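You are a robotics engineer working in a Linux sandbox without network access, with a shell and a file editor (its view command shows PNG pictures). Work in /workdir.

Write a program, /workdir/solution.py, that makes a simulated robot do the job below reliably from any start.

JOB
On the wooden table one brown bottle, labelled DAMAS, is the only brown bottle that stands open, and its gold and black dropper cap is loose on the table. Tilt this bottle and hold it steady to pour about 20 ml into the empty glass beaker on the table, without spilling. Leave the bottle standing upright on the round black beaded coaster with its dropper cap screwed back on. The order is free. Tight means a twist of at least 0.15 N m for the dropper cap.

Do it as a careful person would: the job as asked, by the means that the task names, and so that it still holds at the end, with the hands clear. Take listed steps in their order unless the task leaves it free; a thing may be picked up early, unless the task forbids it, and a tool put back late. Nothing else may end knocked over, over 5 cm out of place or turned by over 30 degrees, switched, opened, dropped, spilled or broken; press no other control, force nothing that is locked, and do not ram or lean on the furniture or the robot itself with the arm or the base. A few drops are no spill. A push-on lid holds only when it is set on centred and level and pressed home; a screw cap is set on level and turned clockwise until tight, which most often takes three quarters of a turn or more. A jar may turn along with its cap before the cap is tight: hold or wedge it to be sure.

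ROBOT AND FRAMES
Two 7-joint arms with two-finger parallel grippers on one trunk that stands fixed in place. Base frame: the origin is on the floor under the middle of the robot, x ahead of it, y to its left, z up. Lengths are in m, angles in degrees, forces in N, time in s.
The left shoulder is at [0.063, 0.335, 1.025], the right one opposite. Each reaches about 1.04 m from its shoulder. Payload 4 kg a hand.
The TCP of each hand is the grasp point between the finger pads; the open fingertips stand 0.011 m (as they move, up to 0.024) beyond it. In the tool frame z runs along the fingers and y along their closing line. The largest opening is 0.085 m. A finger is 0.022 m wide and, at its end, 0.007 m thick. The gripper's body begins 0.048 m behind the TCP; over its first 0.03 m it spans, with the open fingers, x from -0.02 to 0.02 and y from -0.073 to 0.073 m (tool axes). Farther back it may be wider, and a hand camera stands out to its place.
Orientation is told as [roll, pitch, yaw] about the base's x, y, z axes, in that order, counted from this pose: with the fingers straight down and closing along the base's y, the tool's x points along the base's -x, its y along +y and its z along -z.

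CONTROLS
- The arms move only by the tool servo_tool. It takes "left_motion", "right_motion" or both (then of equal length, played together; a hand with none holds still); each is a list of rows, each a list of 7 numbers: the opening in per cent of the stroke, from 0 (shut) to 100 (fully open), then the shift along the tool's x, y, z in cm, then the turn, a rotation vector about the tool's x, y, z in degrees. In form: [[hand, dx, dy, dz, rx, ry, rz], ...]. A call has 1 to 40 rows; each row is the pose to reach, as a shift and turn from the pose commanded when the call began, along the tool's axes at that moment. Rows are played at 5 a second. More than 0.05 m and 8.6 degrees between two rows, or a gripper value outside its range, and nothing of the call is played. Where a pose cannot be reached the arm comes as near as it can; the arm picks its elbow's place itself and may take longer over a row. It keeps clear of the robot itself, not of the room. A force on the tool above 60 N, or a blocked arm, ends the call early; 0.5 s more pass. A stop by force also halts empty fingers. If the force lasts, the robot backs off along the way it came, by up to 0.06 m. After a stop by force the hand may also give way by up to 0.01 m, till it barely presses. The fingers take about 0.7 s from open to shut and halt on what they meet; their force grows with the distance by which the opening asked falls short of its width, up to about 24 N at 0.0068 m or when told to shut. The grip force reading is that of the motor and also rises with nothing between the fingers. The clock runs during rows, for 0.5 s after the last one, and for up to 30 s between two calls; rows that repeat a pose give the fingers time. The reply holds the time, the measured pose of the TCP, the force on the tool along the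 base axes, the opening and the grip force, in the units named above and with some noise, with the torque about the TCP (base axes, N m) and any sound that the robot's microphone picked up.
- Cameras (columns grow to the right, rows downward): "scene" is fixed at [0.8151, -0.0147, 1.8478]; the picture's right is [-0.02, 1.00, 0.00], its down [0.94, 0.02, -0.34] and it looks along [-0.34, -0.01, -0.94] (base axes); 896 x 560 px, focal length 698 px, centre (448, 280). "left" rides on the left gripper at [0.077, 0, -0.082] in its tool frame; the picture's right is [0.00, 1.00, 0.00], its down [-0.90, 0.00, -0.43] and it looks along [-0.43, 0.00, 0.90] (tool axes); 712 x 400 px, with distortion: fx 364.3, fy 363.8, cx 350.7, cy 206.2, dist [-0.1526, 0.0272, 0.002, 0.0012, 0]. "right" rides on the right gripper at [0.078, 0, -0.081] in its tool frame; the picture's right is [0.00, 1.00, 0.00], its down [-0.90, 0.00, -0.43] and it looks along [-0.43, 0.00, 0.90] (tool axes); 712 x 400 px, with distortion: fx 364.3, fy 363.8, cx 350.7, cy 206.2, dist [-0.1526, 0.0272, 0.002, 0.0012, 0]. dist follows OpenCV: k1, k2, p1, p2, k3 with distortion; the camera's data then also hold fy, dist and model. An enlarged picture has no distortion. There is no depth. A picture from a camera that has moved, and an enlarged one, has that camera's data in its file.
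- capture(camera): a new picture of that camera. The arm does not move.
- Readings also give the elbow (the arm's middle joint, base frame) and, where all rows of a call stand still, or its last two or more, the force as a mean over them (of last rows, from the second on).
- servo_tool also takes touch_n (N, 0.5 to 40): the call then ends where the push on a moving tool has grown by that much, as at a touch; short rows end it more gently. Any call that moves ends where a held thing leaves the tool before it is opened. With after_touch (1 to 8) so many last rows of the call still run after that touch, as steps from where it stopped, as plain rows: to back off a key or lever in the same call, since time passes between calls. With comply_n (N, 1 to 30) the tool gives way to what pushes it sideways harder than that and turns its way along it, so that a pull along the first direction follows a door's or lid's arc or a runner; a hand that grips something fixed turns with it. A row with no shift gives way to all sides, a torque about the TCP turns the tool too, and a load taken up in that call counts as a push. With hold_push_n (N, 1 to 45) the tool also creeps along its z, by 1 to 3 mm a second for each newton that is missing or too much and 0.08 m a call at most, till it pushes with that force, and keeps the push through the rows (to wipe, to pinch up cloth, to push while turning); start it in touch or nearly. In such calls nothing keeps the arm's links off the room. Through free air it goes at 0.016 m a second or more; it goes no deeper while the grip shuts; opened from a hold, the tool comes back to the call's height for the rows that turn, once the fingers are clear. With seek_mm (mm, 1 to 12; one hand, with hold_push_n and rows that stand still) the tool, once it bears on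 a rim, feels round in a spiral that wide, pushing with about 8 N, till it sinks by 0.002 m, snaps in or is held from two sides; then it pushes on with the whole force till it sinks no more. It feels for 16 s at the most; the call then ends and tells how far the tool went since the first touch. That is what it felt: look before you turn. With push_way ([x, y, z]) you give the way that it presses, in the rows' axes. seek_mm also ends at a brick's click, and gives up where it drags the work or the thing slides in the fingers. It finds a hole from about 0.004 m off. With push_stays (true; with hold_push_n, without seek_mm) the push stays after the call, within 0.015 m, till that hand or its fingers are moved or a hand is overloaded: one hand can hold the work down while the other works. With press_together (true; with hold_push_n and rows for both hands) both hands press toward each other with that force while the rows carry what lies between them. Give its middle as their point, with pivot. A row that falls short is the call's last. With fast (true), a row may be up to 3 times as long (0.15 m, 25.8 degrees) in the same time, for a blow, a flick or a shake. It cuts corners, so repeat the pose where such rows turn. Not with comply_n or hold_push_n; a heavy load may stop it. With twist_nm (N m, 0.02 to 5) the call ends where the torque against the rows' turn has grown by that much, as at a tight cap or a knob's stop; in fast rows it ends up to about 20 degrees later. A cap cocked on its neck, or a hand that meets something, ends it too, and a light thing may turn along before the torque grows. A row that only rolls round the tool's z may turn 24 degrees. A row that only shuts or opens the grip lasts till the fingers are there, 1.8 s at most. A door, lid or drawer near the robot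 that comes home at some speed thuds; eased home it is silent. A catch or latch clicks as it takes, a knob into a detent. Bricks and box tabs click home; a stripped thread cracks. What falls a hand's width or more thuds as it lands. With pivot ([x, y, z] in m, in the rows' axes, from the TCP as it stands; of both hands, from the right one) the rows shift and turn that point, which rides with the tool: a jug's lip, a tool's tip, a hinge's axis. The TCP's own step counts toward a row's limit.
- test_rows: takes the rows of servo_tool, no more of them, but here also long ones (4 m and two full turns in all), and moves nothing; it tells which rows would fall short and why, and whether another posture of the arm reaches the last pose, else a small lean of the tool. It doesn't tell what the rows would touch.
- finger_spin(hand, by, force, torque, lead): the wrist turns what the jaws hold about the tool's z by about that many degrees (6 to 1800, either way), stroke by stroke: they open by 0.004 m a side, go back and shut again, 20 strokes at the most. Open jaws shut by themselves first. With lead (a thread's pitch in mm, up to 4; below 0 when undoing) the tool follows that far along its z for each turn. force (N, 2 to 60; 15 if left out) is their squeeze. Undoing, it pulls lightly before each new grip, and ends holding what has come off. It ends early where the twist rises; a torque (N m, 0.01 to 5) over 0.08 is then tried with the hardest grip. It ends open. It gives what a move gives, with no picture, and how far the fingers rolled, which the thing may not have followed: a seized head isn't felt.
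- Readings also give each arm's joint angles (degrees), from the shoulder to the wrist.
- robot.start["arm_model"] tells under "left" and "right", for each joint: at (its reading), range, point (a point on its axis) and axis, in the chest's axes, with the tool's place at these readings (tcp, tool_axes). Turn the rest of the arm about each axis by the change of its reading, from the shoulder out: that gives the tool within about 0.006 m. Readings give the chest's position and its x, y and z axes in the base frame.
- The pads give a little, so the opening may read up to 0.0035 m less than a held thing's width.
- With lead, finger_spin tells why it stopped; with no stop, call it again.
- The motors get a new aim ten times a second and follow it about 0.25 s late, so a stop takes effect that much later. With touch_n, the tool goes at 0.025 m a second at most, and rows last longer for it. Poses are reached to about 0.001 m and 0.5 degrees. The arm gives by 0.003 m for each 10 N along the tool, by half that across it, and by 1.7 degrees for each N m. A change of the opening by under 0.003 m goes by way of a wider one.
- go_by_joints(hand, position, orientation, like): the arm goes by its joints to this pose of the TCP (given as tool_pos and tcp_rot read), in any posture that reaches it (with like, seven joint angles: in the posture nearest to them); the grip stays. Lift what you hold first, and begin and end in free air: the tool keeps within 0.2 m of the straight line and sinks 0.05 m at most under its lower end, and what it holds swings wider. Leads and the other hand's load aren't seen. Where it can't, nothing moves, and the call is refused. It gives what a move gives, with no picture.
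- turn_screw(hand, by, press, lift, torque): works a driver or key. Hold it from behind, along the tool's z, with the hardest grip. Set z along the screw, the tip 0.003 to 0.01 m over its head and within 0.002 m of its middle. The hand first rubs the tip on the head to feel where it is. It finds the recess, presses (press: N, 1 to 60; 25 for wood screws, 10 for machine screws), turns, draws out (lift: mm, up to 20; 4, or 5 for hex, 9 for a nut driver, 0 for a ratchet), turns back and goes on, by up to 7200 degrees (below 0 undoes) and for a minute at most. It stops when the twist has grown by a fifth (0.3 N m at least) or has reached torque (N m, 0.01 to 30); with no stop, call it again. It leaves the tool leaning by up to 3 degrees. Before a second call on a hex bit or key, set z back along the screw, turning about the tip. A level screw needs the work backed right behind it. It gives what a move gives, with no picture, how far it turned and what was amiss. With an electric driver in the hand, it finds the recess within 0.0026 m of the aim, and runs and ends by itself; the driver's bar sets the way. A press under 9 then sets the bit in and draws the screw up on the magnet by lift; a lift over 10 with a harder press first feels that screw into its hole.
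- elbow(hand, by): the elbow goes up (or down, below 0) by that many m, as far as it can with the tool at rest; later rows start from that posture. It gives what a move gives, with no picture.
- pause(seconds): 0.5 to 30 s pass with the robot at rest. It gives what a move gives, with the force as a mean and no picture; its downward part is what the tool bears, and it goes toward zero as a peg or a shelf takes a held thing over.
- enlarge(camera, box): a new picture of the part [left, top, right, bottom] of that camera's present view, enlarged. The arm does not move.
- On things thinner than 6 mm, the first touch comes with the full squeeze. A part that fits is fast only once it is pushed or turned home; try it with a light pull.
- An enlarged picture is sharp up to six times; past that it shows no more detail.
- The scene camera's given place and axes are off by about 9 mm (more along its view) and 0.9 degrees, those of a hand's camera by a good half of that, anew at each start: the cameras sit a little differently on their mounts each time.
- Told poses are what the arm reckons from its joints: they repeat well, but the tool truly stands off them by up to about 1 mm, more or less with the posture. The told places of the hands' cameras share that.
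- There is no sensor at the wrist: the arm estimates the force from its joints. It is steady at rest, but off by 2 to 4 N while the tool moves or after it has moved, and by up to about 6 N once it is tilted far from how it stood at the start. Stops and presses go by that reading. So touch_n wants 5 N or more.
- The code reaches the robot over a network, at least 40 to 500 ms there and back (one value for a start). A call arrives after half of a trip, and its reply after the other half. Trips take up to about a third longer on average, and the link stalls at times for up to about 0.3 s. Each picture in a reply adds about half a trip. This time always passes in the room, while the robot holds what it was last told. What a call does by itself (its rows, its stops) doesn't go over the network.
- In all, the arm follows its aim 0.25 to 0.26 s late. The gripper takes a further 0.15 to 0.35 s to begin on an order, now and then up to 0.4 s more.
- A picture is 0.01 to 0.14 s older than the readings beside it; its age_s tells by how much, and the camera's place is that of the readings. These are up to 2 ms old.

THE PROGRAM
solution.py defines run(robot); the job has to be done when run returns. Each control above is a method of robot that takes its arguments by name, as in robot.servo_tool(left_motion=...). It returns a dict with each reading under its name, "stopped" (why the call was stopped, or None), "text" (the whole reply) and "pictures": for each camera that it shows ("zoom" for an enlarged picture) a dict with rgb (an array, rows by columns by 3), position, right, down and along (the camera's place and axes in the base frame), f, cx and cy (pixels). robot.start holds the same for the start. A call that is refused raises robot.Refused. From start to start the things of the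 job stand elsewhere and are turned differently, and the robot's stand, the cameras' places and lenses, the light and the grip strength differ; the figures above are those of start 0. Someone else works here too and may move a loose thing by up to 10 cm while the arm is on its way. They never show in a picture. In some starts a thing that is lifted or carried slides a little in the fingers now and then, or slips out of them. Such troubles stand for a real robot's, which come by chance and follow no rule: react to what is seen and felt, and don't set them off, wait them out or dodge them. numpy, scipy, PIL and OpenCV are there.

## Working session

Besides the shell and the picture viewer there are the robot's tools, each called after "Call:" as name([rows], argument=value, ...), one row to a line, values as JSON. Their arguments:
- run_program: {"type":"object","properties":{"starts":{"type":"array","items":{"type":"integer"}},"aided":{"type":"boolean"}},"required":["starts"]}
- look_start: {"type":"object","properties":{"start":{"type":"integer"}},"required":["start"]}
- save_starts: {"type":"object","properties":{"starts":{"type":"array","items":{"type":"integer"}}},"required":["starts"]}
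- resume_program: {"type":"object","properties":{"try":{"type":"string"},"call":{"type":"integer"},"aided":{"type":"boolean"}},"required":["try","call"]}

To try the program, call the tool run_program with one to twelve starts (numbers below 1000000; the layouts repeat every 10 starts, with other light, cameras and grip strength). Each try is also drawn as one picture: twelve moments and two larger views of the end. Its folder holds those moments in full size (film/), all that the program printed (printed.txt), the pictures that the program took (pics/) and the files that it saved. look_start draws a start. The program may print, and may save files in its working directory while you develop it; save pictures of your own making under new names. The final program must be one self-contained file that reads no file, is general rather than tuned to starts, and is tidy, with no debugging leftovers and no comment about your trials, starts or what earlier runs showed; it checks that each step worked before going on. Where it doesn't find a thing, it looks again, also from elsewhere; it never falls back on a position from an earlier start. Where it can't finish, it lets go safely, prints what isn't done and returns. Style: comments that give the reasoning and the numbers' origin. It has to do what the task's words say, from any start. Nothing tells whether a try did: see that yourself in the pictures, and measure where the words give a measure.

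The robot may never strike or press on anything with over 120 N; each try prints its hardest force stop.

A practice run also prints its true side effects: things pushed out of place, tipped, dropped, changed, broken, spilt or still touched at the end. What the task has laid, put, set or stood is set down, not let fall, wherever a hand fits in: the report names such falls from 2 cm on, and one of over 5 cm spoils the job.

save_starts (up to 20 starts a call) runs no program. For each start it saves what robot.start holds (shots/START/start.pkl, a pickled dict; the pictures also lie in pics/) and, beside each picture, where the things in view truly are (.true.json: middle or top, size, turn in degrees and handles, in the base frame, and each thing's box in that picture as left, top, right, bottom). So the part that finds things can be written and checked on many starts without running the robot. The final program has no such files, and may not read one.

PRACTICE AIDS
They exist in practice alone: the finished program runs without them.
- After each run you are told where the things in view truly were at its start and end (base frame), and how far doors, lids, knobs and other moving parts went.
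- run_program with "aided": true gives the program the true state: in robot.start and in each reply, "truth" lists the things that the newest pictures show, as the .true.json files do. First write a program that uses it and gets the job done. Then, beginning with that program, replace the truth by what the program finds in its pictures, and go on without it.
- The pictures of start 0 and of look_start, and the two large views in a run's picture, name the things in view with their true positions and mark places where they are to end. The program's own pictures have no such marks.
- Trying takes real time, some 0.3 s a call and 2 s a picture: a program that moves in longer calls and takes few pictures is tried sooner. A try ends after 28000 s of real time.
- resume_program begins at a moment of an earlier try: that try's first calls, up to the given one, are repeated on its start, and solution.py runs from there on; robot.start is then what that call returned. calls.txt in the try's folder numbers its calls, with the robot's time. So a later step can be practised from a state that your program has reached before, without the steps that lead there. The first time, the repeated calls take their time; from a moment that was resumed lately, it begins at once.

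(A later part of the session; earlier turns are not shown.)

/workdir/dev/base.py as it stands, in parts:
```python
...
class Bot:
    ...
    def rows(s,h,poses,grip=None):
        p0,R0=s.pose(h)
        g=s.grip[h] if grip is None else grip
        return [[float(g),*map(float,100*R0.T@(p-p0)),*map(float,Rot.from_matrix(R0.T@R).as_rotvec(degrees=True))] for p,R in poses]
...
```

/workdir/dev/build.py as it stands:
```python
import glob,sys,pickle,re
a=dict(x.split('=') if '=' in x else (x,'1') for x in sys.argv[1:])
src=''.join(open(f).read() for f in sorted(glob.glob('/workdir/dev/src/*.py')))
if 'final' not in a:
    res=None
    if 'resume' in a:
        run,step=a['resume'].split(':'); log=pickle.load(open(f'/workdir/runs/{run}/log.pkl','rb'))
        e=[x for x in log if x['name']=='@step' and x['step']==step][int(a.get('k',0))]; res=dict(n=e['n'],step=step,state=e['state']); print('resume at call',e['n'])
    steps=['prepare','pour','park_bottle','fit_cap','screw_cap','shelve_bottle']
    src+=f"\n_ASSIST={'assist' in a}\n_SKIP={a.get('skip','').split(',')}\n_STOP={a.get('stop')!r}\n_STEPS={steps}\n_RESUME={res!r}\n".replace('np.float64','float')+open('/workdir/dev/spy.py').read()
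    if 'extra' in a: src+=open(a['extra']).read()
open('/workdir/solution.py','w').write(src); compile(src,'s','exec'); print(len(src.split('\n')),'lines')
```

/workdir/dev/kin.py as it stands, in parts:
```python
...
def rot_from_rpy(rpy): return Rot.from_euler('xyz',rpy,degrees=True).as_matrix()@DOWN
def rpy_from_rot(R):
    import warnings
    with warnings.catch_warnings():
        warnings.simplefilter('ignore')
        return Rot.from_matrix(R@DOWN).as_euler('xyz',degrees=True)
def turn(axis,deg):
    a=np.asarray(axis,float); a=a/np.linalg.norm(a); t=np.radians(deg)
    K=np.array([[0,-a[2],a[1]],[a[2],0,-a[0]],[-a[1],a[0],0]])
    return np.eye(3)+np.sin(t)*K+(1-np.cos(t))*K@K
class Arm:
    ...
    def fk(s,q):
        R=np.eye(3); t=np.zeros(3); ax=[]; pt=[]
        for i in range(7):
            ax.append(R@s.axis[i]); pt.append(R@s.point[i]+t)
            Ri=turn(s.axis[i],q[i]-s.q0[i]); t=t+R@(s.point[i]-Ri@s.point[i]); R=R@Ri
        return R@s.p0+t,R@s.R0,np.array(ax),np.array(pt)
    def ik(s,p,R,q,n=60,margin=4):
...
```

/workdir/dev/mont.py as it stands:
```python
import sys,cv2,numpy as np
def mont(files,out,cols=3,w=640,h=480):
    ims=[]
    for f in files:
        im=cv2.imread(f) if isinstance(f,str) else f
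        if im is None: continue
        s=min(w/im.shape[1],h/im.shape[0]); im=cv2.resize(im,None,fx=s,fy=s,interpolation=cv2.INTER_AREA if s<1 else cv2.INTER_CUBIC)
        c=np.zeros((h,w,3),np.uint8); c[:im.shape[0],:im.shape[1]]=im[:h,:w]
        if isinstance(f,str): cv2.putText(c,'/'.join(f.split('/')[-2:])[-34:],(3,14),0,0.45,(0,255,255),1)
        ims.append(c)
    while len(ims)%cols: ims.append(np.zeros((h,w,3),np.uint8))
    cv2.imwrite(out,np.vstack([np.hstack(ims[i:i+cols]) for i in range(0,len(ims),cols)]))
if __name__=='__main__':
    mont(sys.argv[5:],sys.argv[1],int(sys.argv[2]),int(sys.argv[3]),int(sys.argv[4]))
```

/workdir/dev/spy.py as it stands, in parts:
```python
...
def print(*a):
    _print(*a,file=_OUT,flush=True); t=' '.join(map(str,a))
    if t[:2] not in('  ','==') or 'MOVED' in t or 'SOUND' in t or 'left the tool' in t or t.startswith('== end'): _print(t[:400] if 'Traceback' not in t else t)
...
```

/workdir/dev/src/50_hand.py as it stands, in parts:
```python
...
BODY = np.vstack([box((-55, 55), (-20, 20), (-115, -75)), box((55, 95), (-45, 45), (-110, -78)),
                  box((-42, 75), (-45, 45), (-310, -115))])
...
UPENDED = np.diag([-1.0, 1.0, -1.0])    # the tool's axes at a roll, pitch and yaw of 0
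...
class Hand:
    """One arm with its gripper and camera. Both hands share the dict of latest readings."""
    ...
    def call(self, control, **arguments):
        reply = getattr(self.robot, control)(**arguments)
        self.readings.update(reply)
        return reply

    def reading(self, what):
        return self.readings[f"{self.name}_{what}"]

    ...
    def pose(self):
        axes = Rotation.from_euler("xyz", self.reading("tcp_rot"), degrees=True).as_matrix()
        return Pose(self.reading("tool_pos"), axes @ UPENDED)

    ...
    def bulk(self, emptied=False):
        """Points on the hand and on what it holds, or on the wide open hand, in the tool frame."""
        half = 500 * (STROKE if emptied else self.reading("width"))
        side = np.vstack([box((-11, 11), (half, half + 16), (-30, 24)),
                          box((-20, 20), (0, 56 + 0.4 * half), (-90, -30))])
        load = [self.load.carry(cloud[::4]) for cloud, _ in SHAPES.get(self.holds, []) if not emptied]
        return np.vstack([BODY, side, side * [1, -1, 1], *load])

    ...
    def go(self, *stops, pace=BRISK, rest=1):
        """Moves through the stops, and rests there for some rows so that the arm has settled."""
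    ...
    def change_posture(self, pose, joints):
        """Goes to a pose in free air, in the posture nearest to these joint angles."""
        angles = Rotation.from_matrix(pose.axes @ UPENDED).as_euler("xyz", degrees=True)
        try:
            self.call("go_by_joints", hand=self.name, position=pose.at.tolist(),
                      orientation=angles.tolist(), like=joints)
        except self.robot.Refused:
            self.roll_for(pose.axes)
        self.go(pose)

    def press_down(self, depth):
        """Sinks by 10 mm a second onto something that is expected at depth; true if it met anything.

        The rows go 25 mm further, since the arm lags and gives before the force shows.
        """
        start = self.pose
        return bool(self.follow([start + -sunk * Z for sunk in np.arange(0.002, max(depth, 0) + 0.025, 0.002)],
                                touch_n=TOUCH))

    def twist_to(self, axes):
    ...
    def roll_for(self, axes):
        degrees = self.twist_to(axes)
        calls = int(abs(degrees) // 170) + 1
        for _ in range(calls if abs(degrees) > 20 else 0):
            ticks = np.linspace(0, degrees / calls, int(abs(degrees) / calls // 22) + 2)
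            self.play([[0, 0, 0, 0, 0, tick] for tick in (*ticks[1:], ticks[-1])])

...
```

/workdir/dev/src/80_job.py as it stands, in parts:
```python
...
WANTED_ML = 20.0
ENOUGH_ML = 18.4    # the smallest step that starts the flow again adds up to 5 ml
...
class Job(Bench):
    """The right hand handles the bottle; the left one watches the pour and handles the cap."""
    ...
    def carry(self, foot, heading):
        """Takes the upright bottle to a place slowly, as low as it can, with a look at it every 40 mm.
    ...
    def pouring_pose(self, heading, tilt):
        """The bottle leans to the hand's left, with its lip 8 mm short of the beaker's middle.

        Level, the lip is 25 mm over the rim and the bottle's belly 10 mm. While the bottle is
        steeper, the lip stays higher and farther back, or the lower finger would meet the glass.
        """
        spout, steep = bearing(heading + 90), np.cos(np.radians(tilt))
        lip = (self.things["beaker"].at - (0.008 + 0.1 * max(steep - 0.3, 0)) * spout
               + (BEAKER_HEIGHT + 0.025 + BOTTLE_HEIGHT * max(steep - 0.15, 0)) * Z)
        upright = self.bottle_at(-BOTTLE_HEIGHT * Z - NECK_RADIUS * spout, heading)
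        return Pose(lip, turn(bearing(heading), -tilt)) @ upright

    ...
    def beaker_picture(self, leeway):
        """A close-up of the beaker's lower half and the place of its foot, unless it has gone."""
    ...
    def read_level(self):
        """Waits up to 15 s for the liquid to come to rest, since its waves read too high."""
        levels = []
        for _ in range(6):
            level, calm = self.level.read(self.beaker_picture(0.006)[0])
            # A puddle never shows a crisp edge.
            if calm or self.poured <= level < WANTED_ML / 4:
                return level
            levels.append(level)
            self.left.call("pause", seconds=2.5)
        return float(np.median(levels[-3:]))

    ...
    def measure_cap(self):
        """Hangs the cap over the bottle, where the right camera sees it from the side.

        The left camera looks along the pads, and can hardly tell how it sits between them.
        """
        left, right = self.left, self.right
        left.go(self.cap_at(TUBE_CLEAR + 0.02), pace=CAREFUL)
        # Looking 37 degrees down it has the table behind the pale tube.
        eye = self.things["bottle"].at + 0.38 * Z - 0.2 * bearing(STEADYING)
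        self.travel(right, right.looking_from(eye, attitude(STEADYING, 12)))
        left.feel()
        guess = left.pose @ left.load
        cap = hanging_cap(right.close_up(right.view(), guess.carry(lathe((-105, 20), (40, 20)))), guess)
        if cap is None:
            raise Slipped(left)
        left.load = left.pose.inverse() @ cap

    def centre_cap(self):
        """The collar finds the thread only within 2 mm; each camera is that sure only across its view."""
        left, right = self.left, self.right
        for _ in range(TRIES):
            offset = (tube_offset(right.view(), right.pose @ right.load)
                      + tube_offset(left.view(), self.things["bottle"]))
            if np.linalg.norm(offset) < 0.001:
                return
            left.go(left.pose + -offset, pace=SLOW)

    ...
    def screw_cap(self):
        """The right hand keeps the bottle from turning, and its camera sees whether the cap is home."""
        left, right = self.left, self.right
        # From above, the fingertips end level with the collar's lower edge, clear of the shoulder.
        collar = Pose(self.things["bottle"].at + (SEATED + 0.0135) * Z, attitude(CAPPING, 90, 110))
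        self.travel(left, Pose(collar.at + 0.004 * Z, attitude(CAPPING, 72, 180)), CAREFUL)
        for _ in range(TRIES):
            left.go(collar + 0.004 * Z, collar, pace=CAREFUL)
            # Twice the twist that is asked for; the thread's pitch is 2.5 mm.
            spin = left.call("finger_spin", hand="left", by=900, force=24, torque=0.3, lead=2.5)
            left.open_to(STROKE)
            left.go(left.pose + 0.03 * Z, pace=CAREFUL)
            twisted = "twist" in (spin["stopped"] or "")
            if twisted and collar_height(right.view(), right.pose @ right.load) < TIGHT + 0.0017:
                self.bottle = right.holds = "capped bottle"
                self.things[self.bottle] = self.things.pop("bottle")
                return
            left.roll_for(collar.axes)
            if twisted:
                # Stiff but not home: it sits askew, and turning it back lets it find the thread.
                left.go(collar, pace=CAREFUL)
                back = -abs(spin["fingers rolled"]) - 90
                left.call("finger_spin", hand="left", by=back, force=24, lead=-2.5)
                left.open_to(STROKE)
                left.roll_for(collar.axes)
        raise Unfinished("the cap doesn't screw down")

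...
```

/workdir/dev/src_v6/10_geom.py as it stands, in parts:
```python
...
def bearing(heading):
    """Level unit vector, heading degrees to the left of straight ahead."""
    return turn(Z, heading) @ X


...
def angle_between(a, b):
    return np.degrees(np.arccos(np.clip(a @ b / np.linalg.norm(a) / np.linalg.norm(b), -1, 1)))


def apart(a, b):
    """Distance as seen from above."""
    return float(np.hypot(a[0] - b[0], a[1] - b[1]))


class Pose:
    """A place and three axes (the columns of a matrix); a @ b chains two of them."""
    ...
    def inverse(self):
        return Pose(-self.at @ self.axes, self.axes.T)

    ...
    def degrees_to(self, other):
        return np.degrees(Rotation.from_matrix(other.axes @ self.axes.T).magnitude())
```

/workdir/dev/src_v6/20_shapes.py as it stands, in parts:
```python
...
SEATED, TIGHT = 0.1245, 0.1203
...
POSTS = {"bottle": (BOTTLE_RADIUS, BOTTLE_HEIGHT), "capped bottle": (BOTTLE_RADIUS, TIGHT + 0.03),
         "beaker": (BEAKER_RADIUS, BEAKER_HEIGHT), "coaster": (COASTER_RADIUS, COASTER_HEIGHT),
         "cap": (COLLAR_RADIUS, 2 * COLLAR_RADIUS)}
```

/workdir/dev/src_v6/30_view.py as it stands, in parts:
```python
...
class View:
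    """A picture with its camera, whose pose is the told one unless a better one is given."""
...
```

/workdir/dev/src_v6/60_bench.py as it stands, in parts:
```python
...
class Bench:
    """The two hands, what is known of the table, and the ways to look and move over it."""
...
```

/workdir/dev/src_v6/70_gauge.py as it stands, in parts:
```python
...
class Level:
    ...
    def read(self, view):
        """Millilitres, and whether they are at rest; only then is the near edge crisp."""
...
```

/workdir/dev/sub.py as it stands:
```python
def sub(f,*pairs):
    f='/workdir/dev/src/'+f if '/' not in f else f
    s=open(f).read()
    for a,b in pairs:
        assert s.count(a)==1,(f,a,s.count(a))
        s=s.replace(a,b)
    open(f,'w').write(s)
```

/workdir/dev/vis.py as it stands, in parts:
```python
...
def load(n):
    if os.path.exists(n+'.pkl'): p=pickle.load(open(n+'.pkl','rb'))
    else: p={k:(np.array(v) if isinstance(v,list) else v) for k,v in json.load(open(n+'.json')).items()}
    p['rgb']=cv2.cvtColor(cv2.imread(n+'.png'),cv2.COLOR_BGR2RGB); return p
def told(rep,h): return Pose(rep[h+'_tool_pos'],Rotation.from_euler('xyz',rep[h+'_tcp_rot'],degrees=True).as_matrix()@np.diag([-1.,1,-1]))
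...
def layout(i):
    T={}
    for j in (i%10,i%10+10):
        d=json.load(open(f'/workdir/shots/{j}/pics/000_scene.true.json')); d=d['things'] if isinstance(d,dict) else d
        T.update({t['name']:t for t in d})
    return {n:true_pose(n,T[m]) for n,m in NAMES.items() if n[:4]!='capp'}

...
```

```bash
cd /workdir && python3 - <<'E'
import sys; sys.path.insert(0,'dev')
from sub import sub
sub('50_hand.py',
('''        """Goes to a pose in free air, in the posture nearest to these joint angles."""
        angles = Rotation.from_matrix(pose.axes @ UPENDED).as_euler("xyz", degrees=True)
        try:
            self.call("go_by_joints", hand=self.name, position=pose.at.tolist(),
                      orientation=angles.tolist(), like=joints)
        except self.robot.Refused:
            self.roll_for(pose.axes)
        self.go(pose)
''','''        """Goes to a pose in free air, in the posture nearest to these joint angles.

        Where the joints find no way into that posture, they are asked again a little higher up.
        """
        angles = Rotation.from_matrix(pose.axes @ UPENDED).as_euler("xyz", degrees=True)
        for rise in (0, 0.02, 0.04, 0.06):
            goal = pose + rise * Z
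            try:
                self.call("go_by_joints", hand=self.name, position=goal.at.tolist(),
                          orientation=angles.tolist(), like=joints)
            except self.robot.Refused:
                self.roll_for(goal.axes)
                self.go(goal)
            # With shoulder or wrist bent the other way, some joint is about half a turn off.
            if np.abs(np.subtract(self.reading("joint angles"), joints)).max() < 60:
                break
        self.go(pose)
'''))
sub('80_job.py',
('''        """The bottle leans to the hand's left, with its lip 8 mm short of the beaker's middle.

        Level, the lip is 25 mm over the rim and the bottle's belly 10 mm. While the bottle is
        steeper, the lip stays higher and farther back, or the lower finger would meet the glass.
        """
        spout, steep = bearing(heading + 90), np.cos(np.radians(tilt))
        lip = (self.things["beaker"].at - (0.008 + 0.1 * max(steep - 0.3, 0)) * spout
''','''        """The bottle leans to the hand's left, with its lip over the beaker.

        Level, the lip is 25 mm over the rim and the bottle's belly 10 mm. It is then 5 mm past the
        middle, so that drops which creep back along the neck fall inside too. While the bottle is
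        steeper, the lip stays higher and farther back, or the lower finger would meet the glass.
        """
        spout, steep = bearing(heading + 90), np.cos(np.radians(tilt))
        lip = (self.things["beaker"].at + np.interp(steep, (0, 0.3, 0.8), (0.005, -0.008, -0.058)) * spout
'''),
('''        levels = []
        for _ in range(6):
            level, calm = self.level.read(self.beaker_picture(0.006)[0])
            # A puddle never shows a crisp edge.
            if calm or self.poured <= level < WANTED_ML / 4:
                return level
''','''        levels = [-np.inf]
        for _ in range(6):
            level, calm = self.level.read(self.beaker_picture(0.006)[0])
            # A slow wave may have a crisp edge too, so a level that ends the pour must show twice.
            if calm and (level <= ENOUGH_ML or abs(level - levels[-1]) < 0.6):
                return level
            # A puddle never has a crisp edge.
            if self.poured <= level < WANTED_ML / 4:
                return level
'''))
E
cat dev/mock.py | head -150; wc -l dev/mock.py dev/kin.py
```

```text
exec(open('/workdir/dev/vis.py').read())
exec(open('/workdir/dev/src/90_run.py').read())
import kin
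from scipy.spatial import cKDTree
class Refused(Exception): pass
class Mock:
    Refused=Refused
    def __init__(s,i,verbose=False):
        s.start=pickle.load(open(f'/workdir/shots/{i}/start.pkl','rb')); s.T=layout(i); s.v=verbose
        s.arm={h:kin.Arm(s.start,h) for h in('left','right')}; s.q={h:np.array(s.start[h+'_joint angles']) for h in s.arm}
        s.P={h:told(s.start,h) for h in s.arm}; s.w={h:0.085 for h in s.arm}; s.held={}; s.t=0; s.n=0; s.gap=(1,None); s.qmax={h:np.zeros(7) for h in s.arm}; s.phase=''; s.pics=0; s.notes=[]; s.clear=(1,None)
    def reply(s,**k):
        r={'stopped':None,'text':'','time_s':s.t,**k}
        for h in s.arm:
            r[h+'_tool_pos']=s.P[h].at.tolist(); r[h+'_tcp_rot']=kin.rpy_from_rot(s.P[h].axes).tolist(); r[h+'_width']=s.w[h]; r[h+'_joint angles']=s.q[h].round(1).tolist()
        s.n+=1; return r
    def put(s,h,P):
        q,ok=s.arm[h].ik(P.at,P.axes,s.q[h])
        if not ok: s.notes.append(('ik',s.phase,h,P.at.round(3),q.round()))
        if np.abs(q-s.q[h]).max()>30: s.notes.append(('jump',s.phase,h,s.q[h].round(),q.round()))
        s.q[h]=q; s.P[h]=P; s.qmax[h]=np.maximum(s.qmax[h],np.abs(q))
        if h in s.held: s.T[s.held[h][0]]=P@s.held[h][1]
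        a=s.P['left'].carry(s.job.left.bulk()[:-100:2]); b=s.P['right'].carry(s.job.right.bulk()[:-50:2])
        d=cKDTree(a).query(b,distance_upper_bound=0.06)[0].min()
        if d<s.gap[0]: s.gap=(round(d,3),s.phase)
        hand=getattr(s.job,h); c=s.job.clearance(hand,[P],spare=['bottle','cap'] if s.phase in('fit_cap','screw_cap') else ['bottle'] if h=='right' else [])
        if s.v and c<0.005: print('      low',round(c,3),P.at,{n:round(s.job.clearance(hand,[P],spare=[m for m in s.T if m!=n]),3) for n in s.T})
        s.cl[(s.phase,h)]=min(s.cl.get((s.phase,h),1),round(c,3))
    def servo_tool(s,touch_n=None,**k):
        (name,rows),=k.items(); h=name.split('_')[0]; P0=s.P[h]; prev=Pose(); assert len(rows)<=40
        for r in rows:
            st=Pose(np.array(r[1:4])/100,Rotation.from_rotvec(r[4:],degrees=True).as_matrix())
            lim=24 if not any(r[1:6]) else 8.6
            assert np.linalg.norm(st.at-prev.at)<=0.05 and st.degrees_to(prev)<=lim,(r,st.degrees_to(prev)); prev=st
            s.put(h,P0@st); s.t+=0.2
            if touch_n and h in s.held:
                n=s.held[h][0]; z=s.T[n].at[2]-0.94
                if z<=(0.1245 if n=='cap' else 0.01 if apart(s.T[n].at,s.T['coaster'].at)<0.03 else 0): s.t+=0.8; return s.reply(stopped='touch')
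        if rows[-1][0]==0 and h not in s.held:
            n='bottle' if h=='right' else 'cap'; s.held[h]=(n,s.P[h].inverse()@s.T[n]); s.w[h]=GRIP_WIDTH[n]; s.t+=1
        elif rows[-1][0]>0: s.held.pop(h,None); s.w[h]=rows[-1][0]*0.00085
        s.t+=0.8
        if s.v: print(s.phase,h,round(s.t),s.P[h].at,s.q[h].round())
        return s.reply()
    def go_by_joints(s,hand,position,orientation,like):
        R=kin.rot_from_rpy(orientation); q,ok=s.arm[hand].ik(np.array(position),R,like)
        if s.v: print('joints',s.q[hand].round(),q.round(),ok)
        s.q[hand]=q; s.P[hand]=Pose(position,R); s.t+=6; return s.reply()
    def finger_spin(s,**k):
        s.t+=41; P=s.P['left']
        for a in range(0,90,10): s.put('left',P@Pose(axes=turn(Z,a)))
        for a in range(90,-1,-10): s.put('left',P@Pose(axes=turn(Z,a)))
        return s.reply(stopped='the twist at the wrist rose',**{'fingers rolled':357})
def main(i,verbose=False,shift=None):
    m=Mock(i,verbose); m.cl={}
    for k,v in (shift or {}).items(): m.T[k]=m.T[k]+v
    class Plan:
        def open_places(s,margin):
            e=0.55 if m.T['cap'].at[0]<0.66 else 0.6
            return np.array([[x,y,0.94] for x in np.arange(e+margin,0.75,0.01) for y in np.arange(0.1,0.37,0.01)])
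    def see(s,*a,**k):
        m.pics+=1; s.things.update({n:m.T[n] for n in m.T if n in s.things or s.scene_error is None}); s.scene_error=np.zeros(3); return True
    Bench.survey=see; Bench.sight=see; Bench.note=lambda s,*a:[]; Bench.check_load=lambda s,*a,**k:True
    Hand.calibrate=lambda s,p:True; Hand.view=lambda s:None
    class G:
        def __init__(s,*a):pass
        def millilitres(s): return max(0,5.5*(angle_between(m.T['bottle'].axes[:,2],Z)-85))
    globals()['Gauge']=G; globals()['Overhead']=lambda *a:Plan()
    job=m.job=Job(m); times=[]
    import io,contextlib
    for st in STEPS:
        m.phase=st
        with contextlib.redirect_stdout(sys.stdout if verbose else io.StringIO()): getattr(job,st)()
        times.append(round(m.t))
    print(i,times,m.n,'gap',m.gap,'L',m.qmax['left'].round(),'R',m.qmax['right'].round())
    print('   ',{k:float(v) for k,v in m.cl.items() if v<0.02})
    for n in m.notes[:4]: print('   ',n)
STEPS=['prepare','pour','park_bottle','fit_cap','screw_cap','shelve_bottle']
if __name__=='__main__':
    if len(sys.argv)>1: main(int(sys.argv[1]),True)
    else:
        for i in range(10): main(i)
  82 dev/mock.py
  46 dev/kin.py
 128 total
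```

```bash
cd /workdir && python3 dev/build.py final && cat dev/kin.py && sed -n 1,60p dev/vis.py && nproc
```

```text
1469 lines
import numpy as np
from scipy.spatial.transform import Rotation as Rot
DOWN=np.diag([-1.,1.,-1.])
def rot_from_rpy(rpy): return Rot.from_euler('xyz',rpy,degrees=True).as_matrix()@DOWN
def rpy_from_rot(R):
    import warnings
    with warnings.catch_warnings():
        warnings.simplefilter('ignore')
        return Rot.from_matrix(R@DOWN).as_euler('xyz',degrees=True)
def turn(axis,deg):
    a=np.asarray(axis,float); a=a/np.linalg.norm(a); t=np.radians(deg)
    K=np.array([[0,-a[2],a[1]],[a[2],0,-a[0]],[-a[1],a[0],0]])
    return np.eye(3)+np.sin(t)*K+(1-np.cos(t))*K@K
class Arm:
    def __init__(s,start,hand):
        m=start['arm_model'][hand]; C=np.array(start['chest axes']).T; c=np.array(start['chest position'])
        s.axis=np.array(m['axis'])@C.T; s.axis/=np.linalg.norm(s.axis,axis=1)[:,None]
        s.point=np.array(m['point'])@C.T+c; s.q0=np.array(m['at']); s.range=np.array(m['range'])
        s.p0=C@np.array(m['tcp'])+c; s.R0=Rot.from_matrix(C@np.array(m['tool_axes']).T).as_matrix()
    def fk(s,q):
        R=np.eye(3); t=np.zeros(3); ax=[]; pt=[]
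        for i in range(7):
            ax.append(R@s.axis[i]); pt.append(R@s.point[i]+t)
            Ri=turn(s.axis[i],q[i]-s.q0[i]); t=t+R@(s.point[i]-Ri@s.point[i]); R=R@Ri
        return R@s.p0+t,R@s.R0,np.array(ax),np.array(pt)
    def ik(s,p,R,q,n=60,margin=4):
        q=np.array(q,float); lo=s.range[:,0]+margin; hi=s.range[:,1]-margin
        for k in range(n):
            pp,RR,ax,pt=s.fk(q)
            e=np.r_[p-pp,0.3*Rot.from_matrix(R@RR.T).as_rotvec()]
            if np.linalg.norm(e)<3e-4: return q,True
            J=np.vstack([np.cross(ax,pp-pt).T,0.3*ax.T])
            free=np.ones(7)
            for _ in range(2):
                Jf=J*free
                d=np.degrees(Jf.T@np.linalg.solve(Jf@Jf.T+2e-4*np.eye(6),e))
                hit=((q<=lo)&(d<0))|((q>=hi)&(d>0))
                if not hit.any(): break
                free[hit]=0
            d*=min(1,15/np.abs(d).max())
            q=np.clip(q+d,lo,hi)
        return q,False
def level(yaw,pitch=0):
    "tool pointing along heading yaw, pitched down, camera on top"
    z=np.array([np.cos(np.radians(pitch)),0,-np.sin(np.radians(pitch))]); y=np.array([0,-1.,0]); x=np.cross(y,z)
    return turn([0,0,1],yaw)@np.column_stack([x,y,z])
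import os,pickle,json,sys,glob,time
sys.path.insert(0,'/workdir/dev')
from mont import mont
for _f in sorted(glob.glob('/workdir/dev/src/[0-8]*.py')): exec(compile(open(_f).read(),_f,'exec'))
np.set_printoptions(precision=4,suppress=True,linewidth=190)
def load(n):
    if os.path.exists(n+'.pkl'): p=pickle.load(open(n+'.pkl','rb'))
    else: p={k:(np.array(v) if isinstance(v,list) else v) for k,v in json.load(open(n+'.json')).items()}
    p['rgb']=cv2.cvtColor(cv2.imread(n+'.png'),cv2.COLOR_BGR2RGB); return p
def told(rep,h): return Pose(rep[h+'_tool_pos'],Rotation.from_euler('xyz',rep[h+'_tcp_rot'],degrees=True).as_matrix()@np.diag([-1.,1,-1]))
def draw(view,items,k=2,box=None,gamma=0.7):
    im=cv2.resize((255*(view.rgb/255)**gamma).astype(np.uint8)[...,::-1].copy(),None,fx=k,fy=k,interpolation=cv2.INTER_CUBIC)
    allu=[]
    for shape,pose,col in items:
        e=Outline(view,shape,pose); u=view.pixels(pose.carry(e.points)); allu.append(u)
        for a in u*k-.5:
            if np.abs(a).max()<1e4: cv2.circle(im,(int(a[0]*8),int(a[1]*8)),6,col,-1,cv2.LINE_AA,3)
    if box is not None:
        u=np.vstack(allu); lo=np.clip(u.min(0)-box,0,view.size-2); hi=np.clip(u.max(0)+box,lo+2,view.size)
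        im=im[int(lo[1]*k):int(hi[1]*k),int(lo[0]*k):int(hi[0]*k)]
    return im
def calib(pic,T,S=None):
    S=S or PADS; v=View(pic); c=v.camera.axes.T
    p,sc=search(v,S,T,grid(0.012,0.0015,c[0],c[1],2*c[2]),3)
    q,sup=refine(v,S,p,c,c,reaches=(6,5,4,3,2,2))
    return q.inverse()@v.camera,sup
def six(d): return np.r_[d.at*1000,Rotation.from_matrix(d.axes).as_rotvec(degrees=True)]
NAMES={'capped bottle':'dropper bottle','bottle':'dropper bottle','beaker':'glass beaker','coaster':'beaded black coaster','cap':'dropper cap'}
def true_pose(name,t):
    c=np.array(t['centre'],float)
    if name=='cap': 
        a=bearing(t['yaw']+90); return Pose(c-0.0368*a,turn(Z,t['yaw']+270)@turn(Y,90))
    return Pose([c[0],c[1],t['foot_top_z'][0]])
def layout(i):
    T={}
    for j in (i%10,i%10+10):
        d=json.load(open(f'/workdir/shots/{j}/pics/000_scene.true.json')); d=d['things'] if isinstance(d,dict) else d
        T.update({t['name']:t for t in d})
    return {n:true_pose(n,T[m]) for n,m in NAMES.items() if n[:4]!='capp'}

def P_(p): return None if p is None else Pose(p[0],np.array(p[1]))
class Run:
    def __init__(s,name):
        s.dir=f'/workdir/runs/{name}/'; s.log=pickle.load(open(s.dir+'log.pkl','rb')); s.calls={e['n']:e for e in s.log if e['name'][0]!='@'}
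        s.events=[e for e in s.log if e['name'][0]=='@']; st=[e.get('state') or e.get('after') for e in s.events if e.get('state') or e.get('after')][-1]
        s.mount={h:P_(st['hands'][h]['mount']) for h in('left','right')}; s.table=st['table']; s.first=min(s.calls)
        for h in('left','right'):
            if np.linalg.norm(s.mount[h].at)<0.05:
                p=s.calls[0]['rep']['pictures'][h]; s.mount[h]=s.tool(0,h).inverse()@Pose(p['position'],np.column_stack([p[k] for k in('right','down','along')]))@s.mount[h]
    def pic(s,n):
        e=s.calls[n]; (c,p),=e['rep']['pictures'].items(); ns=[k for k,x in s.calls.items() if x['name'] in('capture','enlarge')]; fs=sorted(glob.glob(s.dir+'pics/*.png'),key=lambda f:int(os.path.basename(f).split('_')[0])); f=fs[len(fs)-len(ns)+ns.index(n)]; assert f.endswith(c+'.png'),(f,c)
        return {**p,'rgb':cv2.cvtColor(cv2.imread(f),cv2.COLOR_BGR2RGB)}
    def view(s,n):
        h=s.calls[n]['args']['camera']; return View(s.pic(n),None if h=='scene' else s.tool(n,h)@s.mount[h])
    def tool(s,n,h):
        while h+'_tool_pos' not in s.calls[n]['rep']: n-=1
        return told(s.calls[n]['rep'],h)
    def truth(s,n,name):
        while n>=s.first:
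            for t in s.calls[n]['rep'].get('truth') or []:
2
```

```bash
cd /workdir && cat > dev/mock2.py <<'E'
import os; os.environ['OMP_NUM_THREADS']=os.environ['OPENBLAS_NUM_THREADS']='1'
exec(open('/workdir/dev/vis.py').read())
import kin,io,contextlib
from scipy.spatial import cKDTree
class Refused(Exception): pass
W={'bottle':0.0455,'cap':0.027}
class Mock:
    Refused=Refused
    def __init__(s,i,verbose=False):
        s.start=pickle.load(open(f'/workdir/shots/{i}/start.pkl','rb')); s.T=layout(i); s.v=verbose
        s.arm={h:kin.Arm(s.start,h) for h in('left','right')}; s.q={h:np.array(s.start[h+'_joint angles']) for h in s.arm}
        s.P={h:told(s.start,h) for h in s.arm}; s.w={h:0.085 for h in s.arm}; s.held={}; s.t=0; s.n=0; s.gap=(1,None); s.phase=''; s.notes=[]; s.cl={}; s.capped=False
    def reply(s,**k):
        r={'stopped':None,'text':'','time_s':s.t,**k}
        for h in s.arm:
            r[h+'_tool_pos']=s.P[h].at.tolist(); r[h+'_tcp_rot']=kin.rpy_from_rot(s.P[h].axes).tolist(); r[h+'_width']=s.w[h]; r[h+'_joint angles']=s.q[h].round(1).tolist()
        s.n+=1; return r
    def put(s,h,P):
        q,ok=s.arm[h].ik(P.at,P.axes,s.q[h],margin=0.5)
        if not ok:
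            p,R,_,_=s.arm[h].fk(q); e=np.linalg.norm(p-P.at); a=Pose(p,R).degrees_to(P)
            if e>0.004 or a>2: s.notes.append(('ik',s.phase,h,P.at.round(3),q.round(),round(e,3),round(a,1)))
        s.q[h]=q; s.P[h]=P
        if h in s.held: s.T[s.held[h][0]]=P@s.held[h][1]
        if np.linalg.norm(s.P['left'].at-s.P['right'].at)<0.4:
            a=s.P['left'].carry(s.job.left.bulk()[:len(BODY)+200:2]); b=s.P['right'].carry(s.job.right.bulk()[:len(BODY)+200:2])
            d=cKDTree(a).query(b,distance_upper_bound=0.06)[0].min()
            if d<s.gap[0]: s.gap=(round(float(d),3),s.phase)
        hand=getattr(s.job,h); spare=['bottle','capped bottle'] if h=='right' or s.phase in('fit_cap','screw_cap') else []
        if s.phase=='fit_cap' and h=='left': spare=spare+['cap']
        if s.phase=='shelve_bottle' and apart(P.at,s.T['coaster'].at)<0.02: spare=spare+['coaster']
        pts=P.carry(hand.bulk()); 
        for n,pose in s.job.things.items():
            if n in spare or n in(s.job.left.holds,s.job.right.holds): continue
            radius,top=POSTS[n]
            for along in (0.015,-0.015,-0.05,-0.085) if n=='cap' else (0,):
                c=np.maximum(np.linalg.norm(pts[:,:2]-pose.carry(along*Z)[:2],axis=1)-radius,pts[:,2]-pose.at[2]-top).min()
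                k=(s.phase,h[0],n); s.cl[k]=min(s.cl.get(k,1),round(float(c),3))
    def servo_tool(s,touch_n=None,**k):
        (name,rows),=k.items(); h=name.split('_')[0]; P0=s.P[h]; prev=Pose(); assert len(rows)<=40
        for r in rows:
            st=Pose(np.array(r[1:4])/100,Rotation.from_rotvec(r[4:],degrees=True).as_matrix())
            lim=24 if not any(r[1:6]) else 8.6
            assert np.linalg.norm(st.at-prev.at)<=0.05 and st.degrees_to(prev)<=lim,(r,st.degrees_to(prev)); prev=st
            s.put(h,P0@st); s.t+=0.2
            if touch_n and h in s.held:
                n=s.held[h][0]; z=s.T[n].at[2]-0.94
                if z<=(0.1245 if n=='cap' else 0.007 if apart(s.T[n].at,s.T['coaster'].at)<0.03 else 0): s.t+=0.8; return s.reply(stopped='touch')
        if rows[-1][0]==0 and h not in s.held:
            n='bottle' if h=='right' else 'cap'; s.held[h]=(n,s.P[h].inverse()@s.T[n]); s.w[h]=W[n]; s.t+=1
        elif rows[-1][0]>0: s.held.pop(h,None); s.w[h]=rows[-1][0]*0.00085
        s.t+=0.8
        if s.v: print(s.phase,h,round(s.t),s.P[h].at,s.q[h].round())
        return s.reply()
    def pause(s,seconds): s.t+=seconds; return s.reply()
    def go_by_joints(s,hand,position,orientation,like):
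        R=kin.rot_from_rpy(orientation); q,ok=s.arm[hand].ik(np.array(position),R,like)
        s.q[hand]=q; s.P[hand]=Pose(position,R); s.t+=6; return s.reply()
    def finger_spin(s,**k):
        s.t+=41; P=s.P['left']
        for a in [*range(0,90,10),*range(90,-1,-10)]: s.put('left',P@Pose(axes=turn(Z,a)))
        return s.reply(stopped='the twist at the wrist rose',**{'fingers rolled':357})
def shifted(T,rng,names):
    edge=0.55 if T['cap'].at[0]<0.66 else 0.6
    y0=T['cap'].at[1]
    for _ in range(1000):
        U=dict(T)
        for n in names: U[n]=T[n]+rng.uniform(0.04,0.1)*bearing(rng.uniform(0,360))
        def discs(n):
            return [(U[n].carry(a*Z),0.0145) for a in(0.015,-0.015,-0.05,-0.085)] if n=='cap' else [(U[n].at,POSTS[n][0])]
        ok=all(apart(p,q)>r1+r2+0.02 for a in U for b in U if a<b and(a in names or b in names) for p,r1 in discs(a) for q,r2 in discs(b))
        ok&=all(edge-0.005+r*0.8<p[0]<edge+0.31 and p[1]>y0-0.39 for n in names for p,r in discs(n))
        if ok: return U
    return T
def main(i,seed=None,verbose=False):
    m=Mock(i,verbose); names=[]; T0=dict(m.T); edge=0.55 if m.T['cap'].at[0]<0.66 else 0.6
    if seed is not None:
        rng=np.random.default_rng(seed); names=[['bottle'],['beaker'],['coaster'],['cap'],['bottle','beaker','coaster']][seed%5]; m.T=shifted(m.T,rng,names)
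    T1=dict(m.T)
    class Plan:
        def open_places(s,margin):
            P=np.array([[x,y,0.94] for x in np.arange(edge+margin,0.78,0.01) for y in np.arange(-0.2,T0['cap'].at[1]+0.24,0.01)])
            for n in('beaker','coaster','cap'): P=P[np.linalg.norm(P[:,:2]-m.T[n].at[:2],axis=1)>POSTS[n][0]+margin]
            return P
    def see(s,*a,**k):
        s.things.update({n:m.T[n.split()[-1]] for n in (s.things or m.T) if n not in(s.left.holds,s.right.holds)}); s.scene_error=np.zeros(3); return True
    Bench.survey=see; Bench.sight=see; Bench.note=lambda s,*a:[]; Bench.glance=lambda s,*a:[]; Bench.check_load=lambda s,*a,**k:True
    Hand.calibrate=lambda s,p:True; Hand.view=lambda s:None; Hand.close_up=lambda s,*a:None
    Job.sight_beaker=lambda s:None
    Job.read_level=lambda s:max(s.poured,5.5*(angle_between(m.T['bottle'].axes[:,2],Z)-85))
    g=globals(); g['Overhead']=lambda *a:Plan(); g['hanging_cap']=lambda v,guess:guess; g['tube_offset']=lambda *a:np.zeros(3); g['collar_height']=lambda *a:TIGHT
    job=m.job=Job(m); err=None
    for h in(job.left,job.right):
        p=m.start['pictures'][h.name]; h.mount=h.pose.inverse()@View(p).camera
    for st in STEPS:
        m.phase=st
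        try:
            with contextlib.redirect_stdout(sys.stdout if verbose else io.StringIO()): getattr(job,st)()
        except Unfinished as e: err=(st,str(e)); break
    bad={k:v for k,v in m.cl.items() if v<0.004}
    print(i,seed,{n:T1[n].at[:2].round(2).tolist() for n in names},round(m.t),'gap',m.gap,err or '',bad or '',m.notes[:1] or '',len(m.notes) or '',flush=True)
STEPS=['prepare','pour','park_bottle','fit_cap','screw_cap','shelve_bottle']
if __name__=='__main__':
    if sys.argv[1]=='base':
        for i in range(10): main(i)
    elif sys.argv[1]=='one': main(int(sys.argv[2]),int(sys.argv[3]),True)
    else:
        for k in range(int(sys.argv[1]),int(sys.argv[2])): main((k//5)%10,k)
E
time python3 dev/mock2.py base
```

```text
0 None {} 305 gap (0.045, 'shelve_bottle')   [('ik', 'screw_cap', 'left', array([0.592, 0.25 , 1.077]), array([ -19.,   61., -107.,   60.,   72.,  116.,  174.]), np.float64(0.008), np.float64(1.7))] 3
1 None {} 313 gap (0.045, 'shelve_bottle')   [('ik', 'screw_cap', 'left', array([0.592, 0.25 , 1.077]), array([ -19.,   61., -107.,   60.,   72.,  116.,  174.]), np.float64(0.008), np.float64(1.7))] 3
2 None {} 299 gap (0.042, 'shelve_bottle')   [('ik', 'screw_cap', 'left', array([0.592, 0.27 , 1.077]), array([ -22.,   62., -108.,   62.,   72.,  116.,  174.]), np.float64(0.011), np.float64(2.3))] 3
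3 None {} 303 gap (0.045, 'shelve_bottle')   [('ik', 'screw_cap', 'left', array([0.592, 0.25 , 1.077]), array([ -19.,   61., -107.,   60.,   72.,  116.,  174.]), np.float64(0.008), np.float64(1.7))] 3
4 None {} 306 gap (0.037, 'shelve_bottle')   [('ik', 'screw_cap', 'left', array([0.642, 0.27 , 1.077]), array([ -16.,   62., -104.,   48.,   78.,  116.,  174.]), np.float64(0.012), np.float64(2.5))] 5
5 None {} 330 gap (0.045, 'shelve_bottle')   [('ik', 'screw_cap', 'left', array([0.592, 0.25 , 1.077]), array([ -19.,   61., -107.,   60.,   72.,  116.,  174.]), np.float64(0.008), np.float64(1.7))] 3
6 None {} 306 gap (0.042, 'shelve_bottle')   [('ik', 'screw_cap', 'left', array([0.592, 0.27 , 1.077]), array([ -22.,   62., -108.,   62.,   72.,  116.,  174.]), np.float64(0.011), np.float64(2.3))] 3
7 None {} 307 gap (0.042, 'shelve_bottle')   [('ik', 'screw_cap', 'left', array([0.642, 0.25 , 1.077]), array([ -13.,   62., -103.,   46.,   77.,  116.,  174.]), np.float64(0.01), np.float64(2.0))] 5
8 None {} 313 gap (0.042, 'shelve_bottle')   [('ik', 'screw_cap', 'left', array([0.642, 0.25 , 1.077]), array([ -13.,   62., -103.,   46.,   77.,  116.,  174.]), np.float64(0.01), np.float64(2.0))] 5
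9 None {} 311 gap (0.042, 'shelve_bottle')   [('ik', 'screw_cap', 'left', array([0.642, 0.25 , 1.077]), array([ -13.,   62., -103.,   46.,   77.,  116.,  174.]), np.float64(0.01), np.float64(2.0))] 5
real	0m13.869s
user	0m13.752s
sys	0m0.063s
```

```bash
cd /workdir && sed -i 's/for a in \[\*range(0,90,10),\*range(90,-1,-10)\]/for a in [*range(0,50,10),*range(50,-1,-10)]/' dev/mock2.py && (python3 dev/mock2.py 0 150 > /tmp/w/mc1.txt 2>&1 & python3 dev/mock2.py 150 300 > /tmp/w/mc2.txt 2>&1; wait); cat /tmp/w/mc1.txt /tmp/w/mc2.txt > /tmp/w/mc.txt; wc -l /tmp/w/mc.txt; grep -v ")    *$" /tmp/w/mc.txt | sed 's/np.float64//g; s/array//g; s/  */ /g' | cut -c1-260 | head -70; grep -o "gap ([0-9.]*" /tmp/w/mc.txt | sort | uniq -c | head -12
```

```text
300 /tmp/w/mc.txt
3 15 {'bottle': [0.8, -0.02]} 300 gap (0.045, 'shelve_bottle') {('pour', 'r', 'beaker'): -0.01} 
5 27 {'coaster': [0.65, -0.05]} 326 gap (0.045, 'shelve_bottle') {('fit_cap', 'l', 'coaster'): 0.003} 
0 104 {'bottle': [0.74, -0.03], 'beaker': [0.72, -0.12], 'coaster': [0.6, -0.09]} 301 gap (0.045, 'shelve_bottle') {('pour', 'r', 'beaker'): 0.002} 
1 108 {'cap': [0.58, 0.04]} 313 gap (0.045, 'shelve_bottle') {('fit_cap', 'l', 'coaster'): -0.008} 
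3 115 {'bottle': [0.8, -0.02]} 300 gap (0.045, 'shelve_bottle') {('pour', 'r', 'beaker'): -0.001} 
7 137 {'coaster': [0.66, 0.0]} 301 gap (0.042, 'shelve_bottle') {('fit_cap', 'l', 'coaster'): -0.0} 
0 153 {'cap': [0.58, 0.08]} 306 gap (0.045, 'shelve_bottle') {('fit_cap', 'l', 'coaster'): -0.003} 
3 169 {'bottle': [0.78, -0.02], 'beaker': [0.79, -0.17], 'coaster': [0.65, -0.0]} 303 gap (0.045, 'shelve_bottle') {('fit_cap', 'l', 'coaster'): 0.002} 
0 204 {'bottle': [0.8, -0.02], 'beaker': [0.69, -0.08], 'coaster': [0.61, 0.01]} 292 gap (0.045, 'shelve_bottle') {('pour', 'r', 'beaker'): -0.004, ('fit_cap', 'l', 'coaster'): -0.009} 
3 215 {'bottle': [0.83, -0.03]} 299 gap (0.045, 'shelve_bottle') {('pour', 'r', 'beaker'): -0.014} 
0 253 {'cap': [0.63, 0.07]} 306 gap (0.045, 'shelve_bottle') {('fit_cap', 'l', 'coaster'): -0.009} 
0 254 {'bottle': [0.77, -0.04], 'beaker': [0.75, -0.13], 'coaster': [0.64, 0.01]} 297 gap (0.045, 'shelve_bottle') {('pour', 'r', 'beaker'): 0.001, ('fit_cap', 'l', 'coaster'): -0.005} 
8 294 {'bottle': [0.87, 0.0], 'beaker': [0.67, -0.13], 'coaster': [0.7, 0.0]} 304 gap (0.042, 'shelve_bottle') {('fit_cap', 'l', 'coaster'): 0.0} 
      2 gap (0.003
      2 gap (0.004
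      1 gap (0.009
      1 gap (0.013
      2 gap (0.014
      1 gap (0.021
      1 gap (0.024
      2 gap (0.029
      1 gap (0.03
      4 gap (0.032
      4 gap (0.034
      2 gap (0.036
```

```bash
cd /workdir && grep -E "gap \(0\.0[012]" /tmp/w/mc.txt | sed 's/  */ /g' | cut -c1-200
```

```text
2 13 {'cap': [0.63, 0.25]} 312 gap (0.004, 'park_bottle') 
4 23 {'cap': [0.73, 0.19]} 311 gap (0.029, 'park_bottle') 
9 48 {'cap': [0.71, 0.19]} 318 gap (0.029, 'park_bottle') 
4 73 {'cap': [0.67, 0.23]} 315 gap (0.013, 'park_bottle') 
2 113 {'cap': [0.67, 0.2]} 304 gap (0.021, 'park_bottle') 
6 133 {'cap': [0.65, 0.24]} 316 gap (0.003, 'park_bottle') 
0 203 {'cap': [0.59, 0.18]} 315 gap (0.014, 'park_bottle') 
2 213 {'cap': [0.59, 0.2]} 309 gap (0.004, 'park_bottle') 
4 223 {'cap': [0.66, 0.23]} 316 gap (0.009, 'park_bottle') 
2 263 {'cap': [0.68, 0.2]} 307 gap (0.014, 'park_bottle') 
6 283 {'cap': [0.6, 0.24]} 315 gap (0.003, 'park_bottle') 
7 288 {'cap': [0.63, 0.17]} 314 gap (0.024, 'park_bottle') 
```

```bash
cd /workdir && python3 dev/build.py final && awk 'length>112{print FILENAME": "FNR": "length}' solution.py; cp solution.py dev/final_v2.py
```

```text
1469 lines
```

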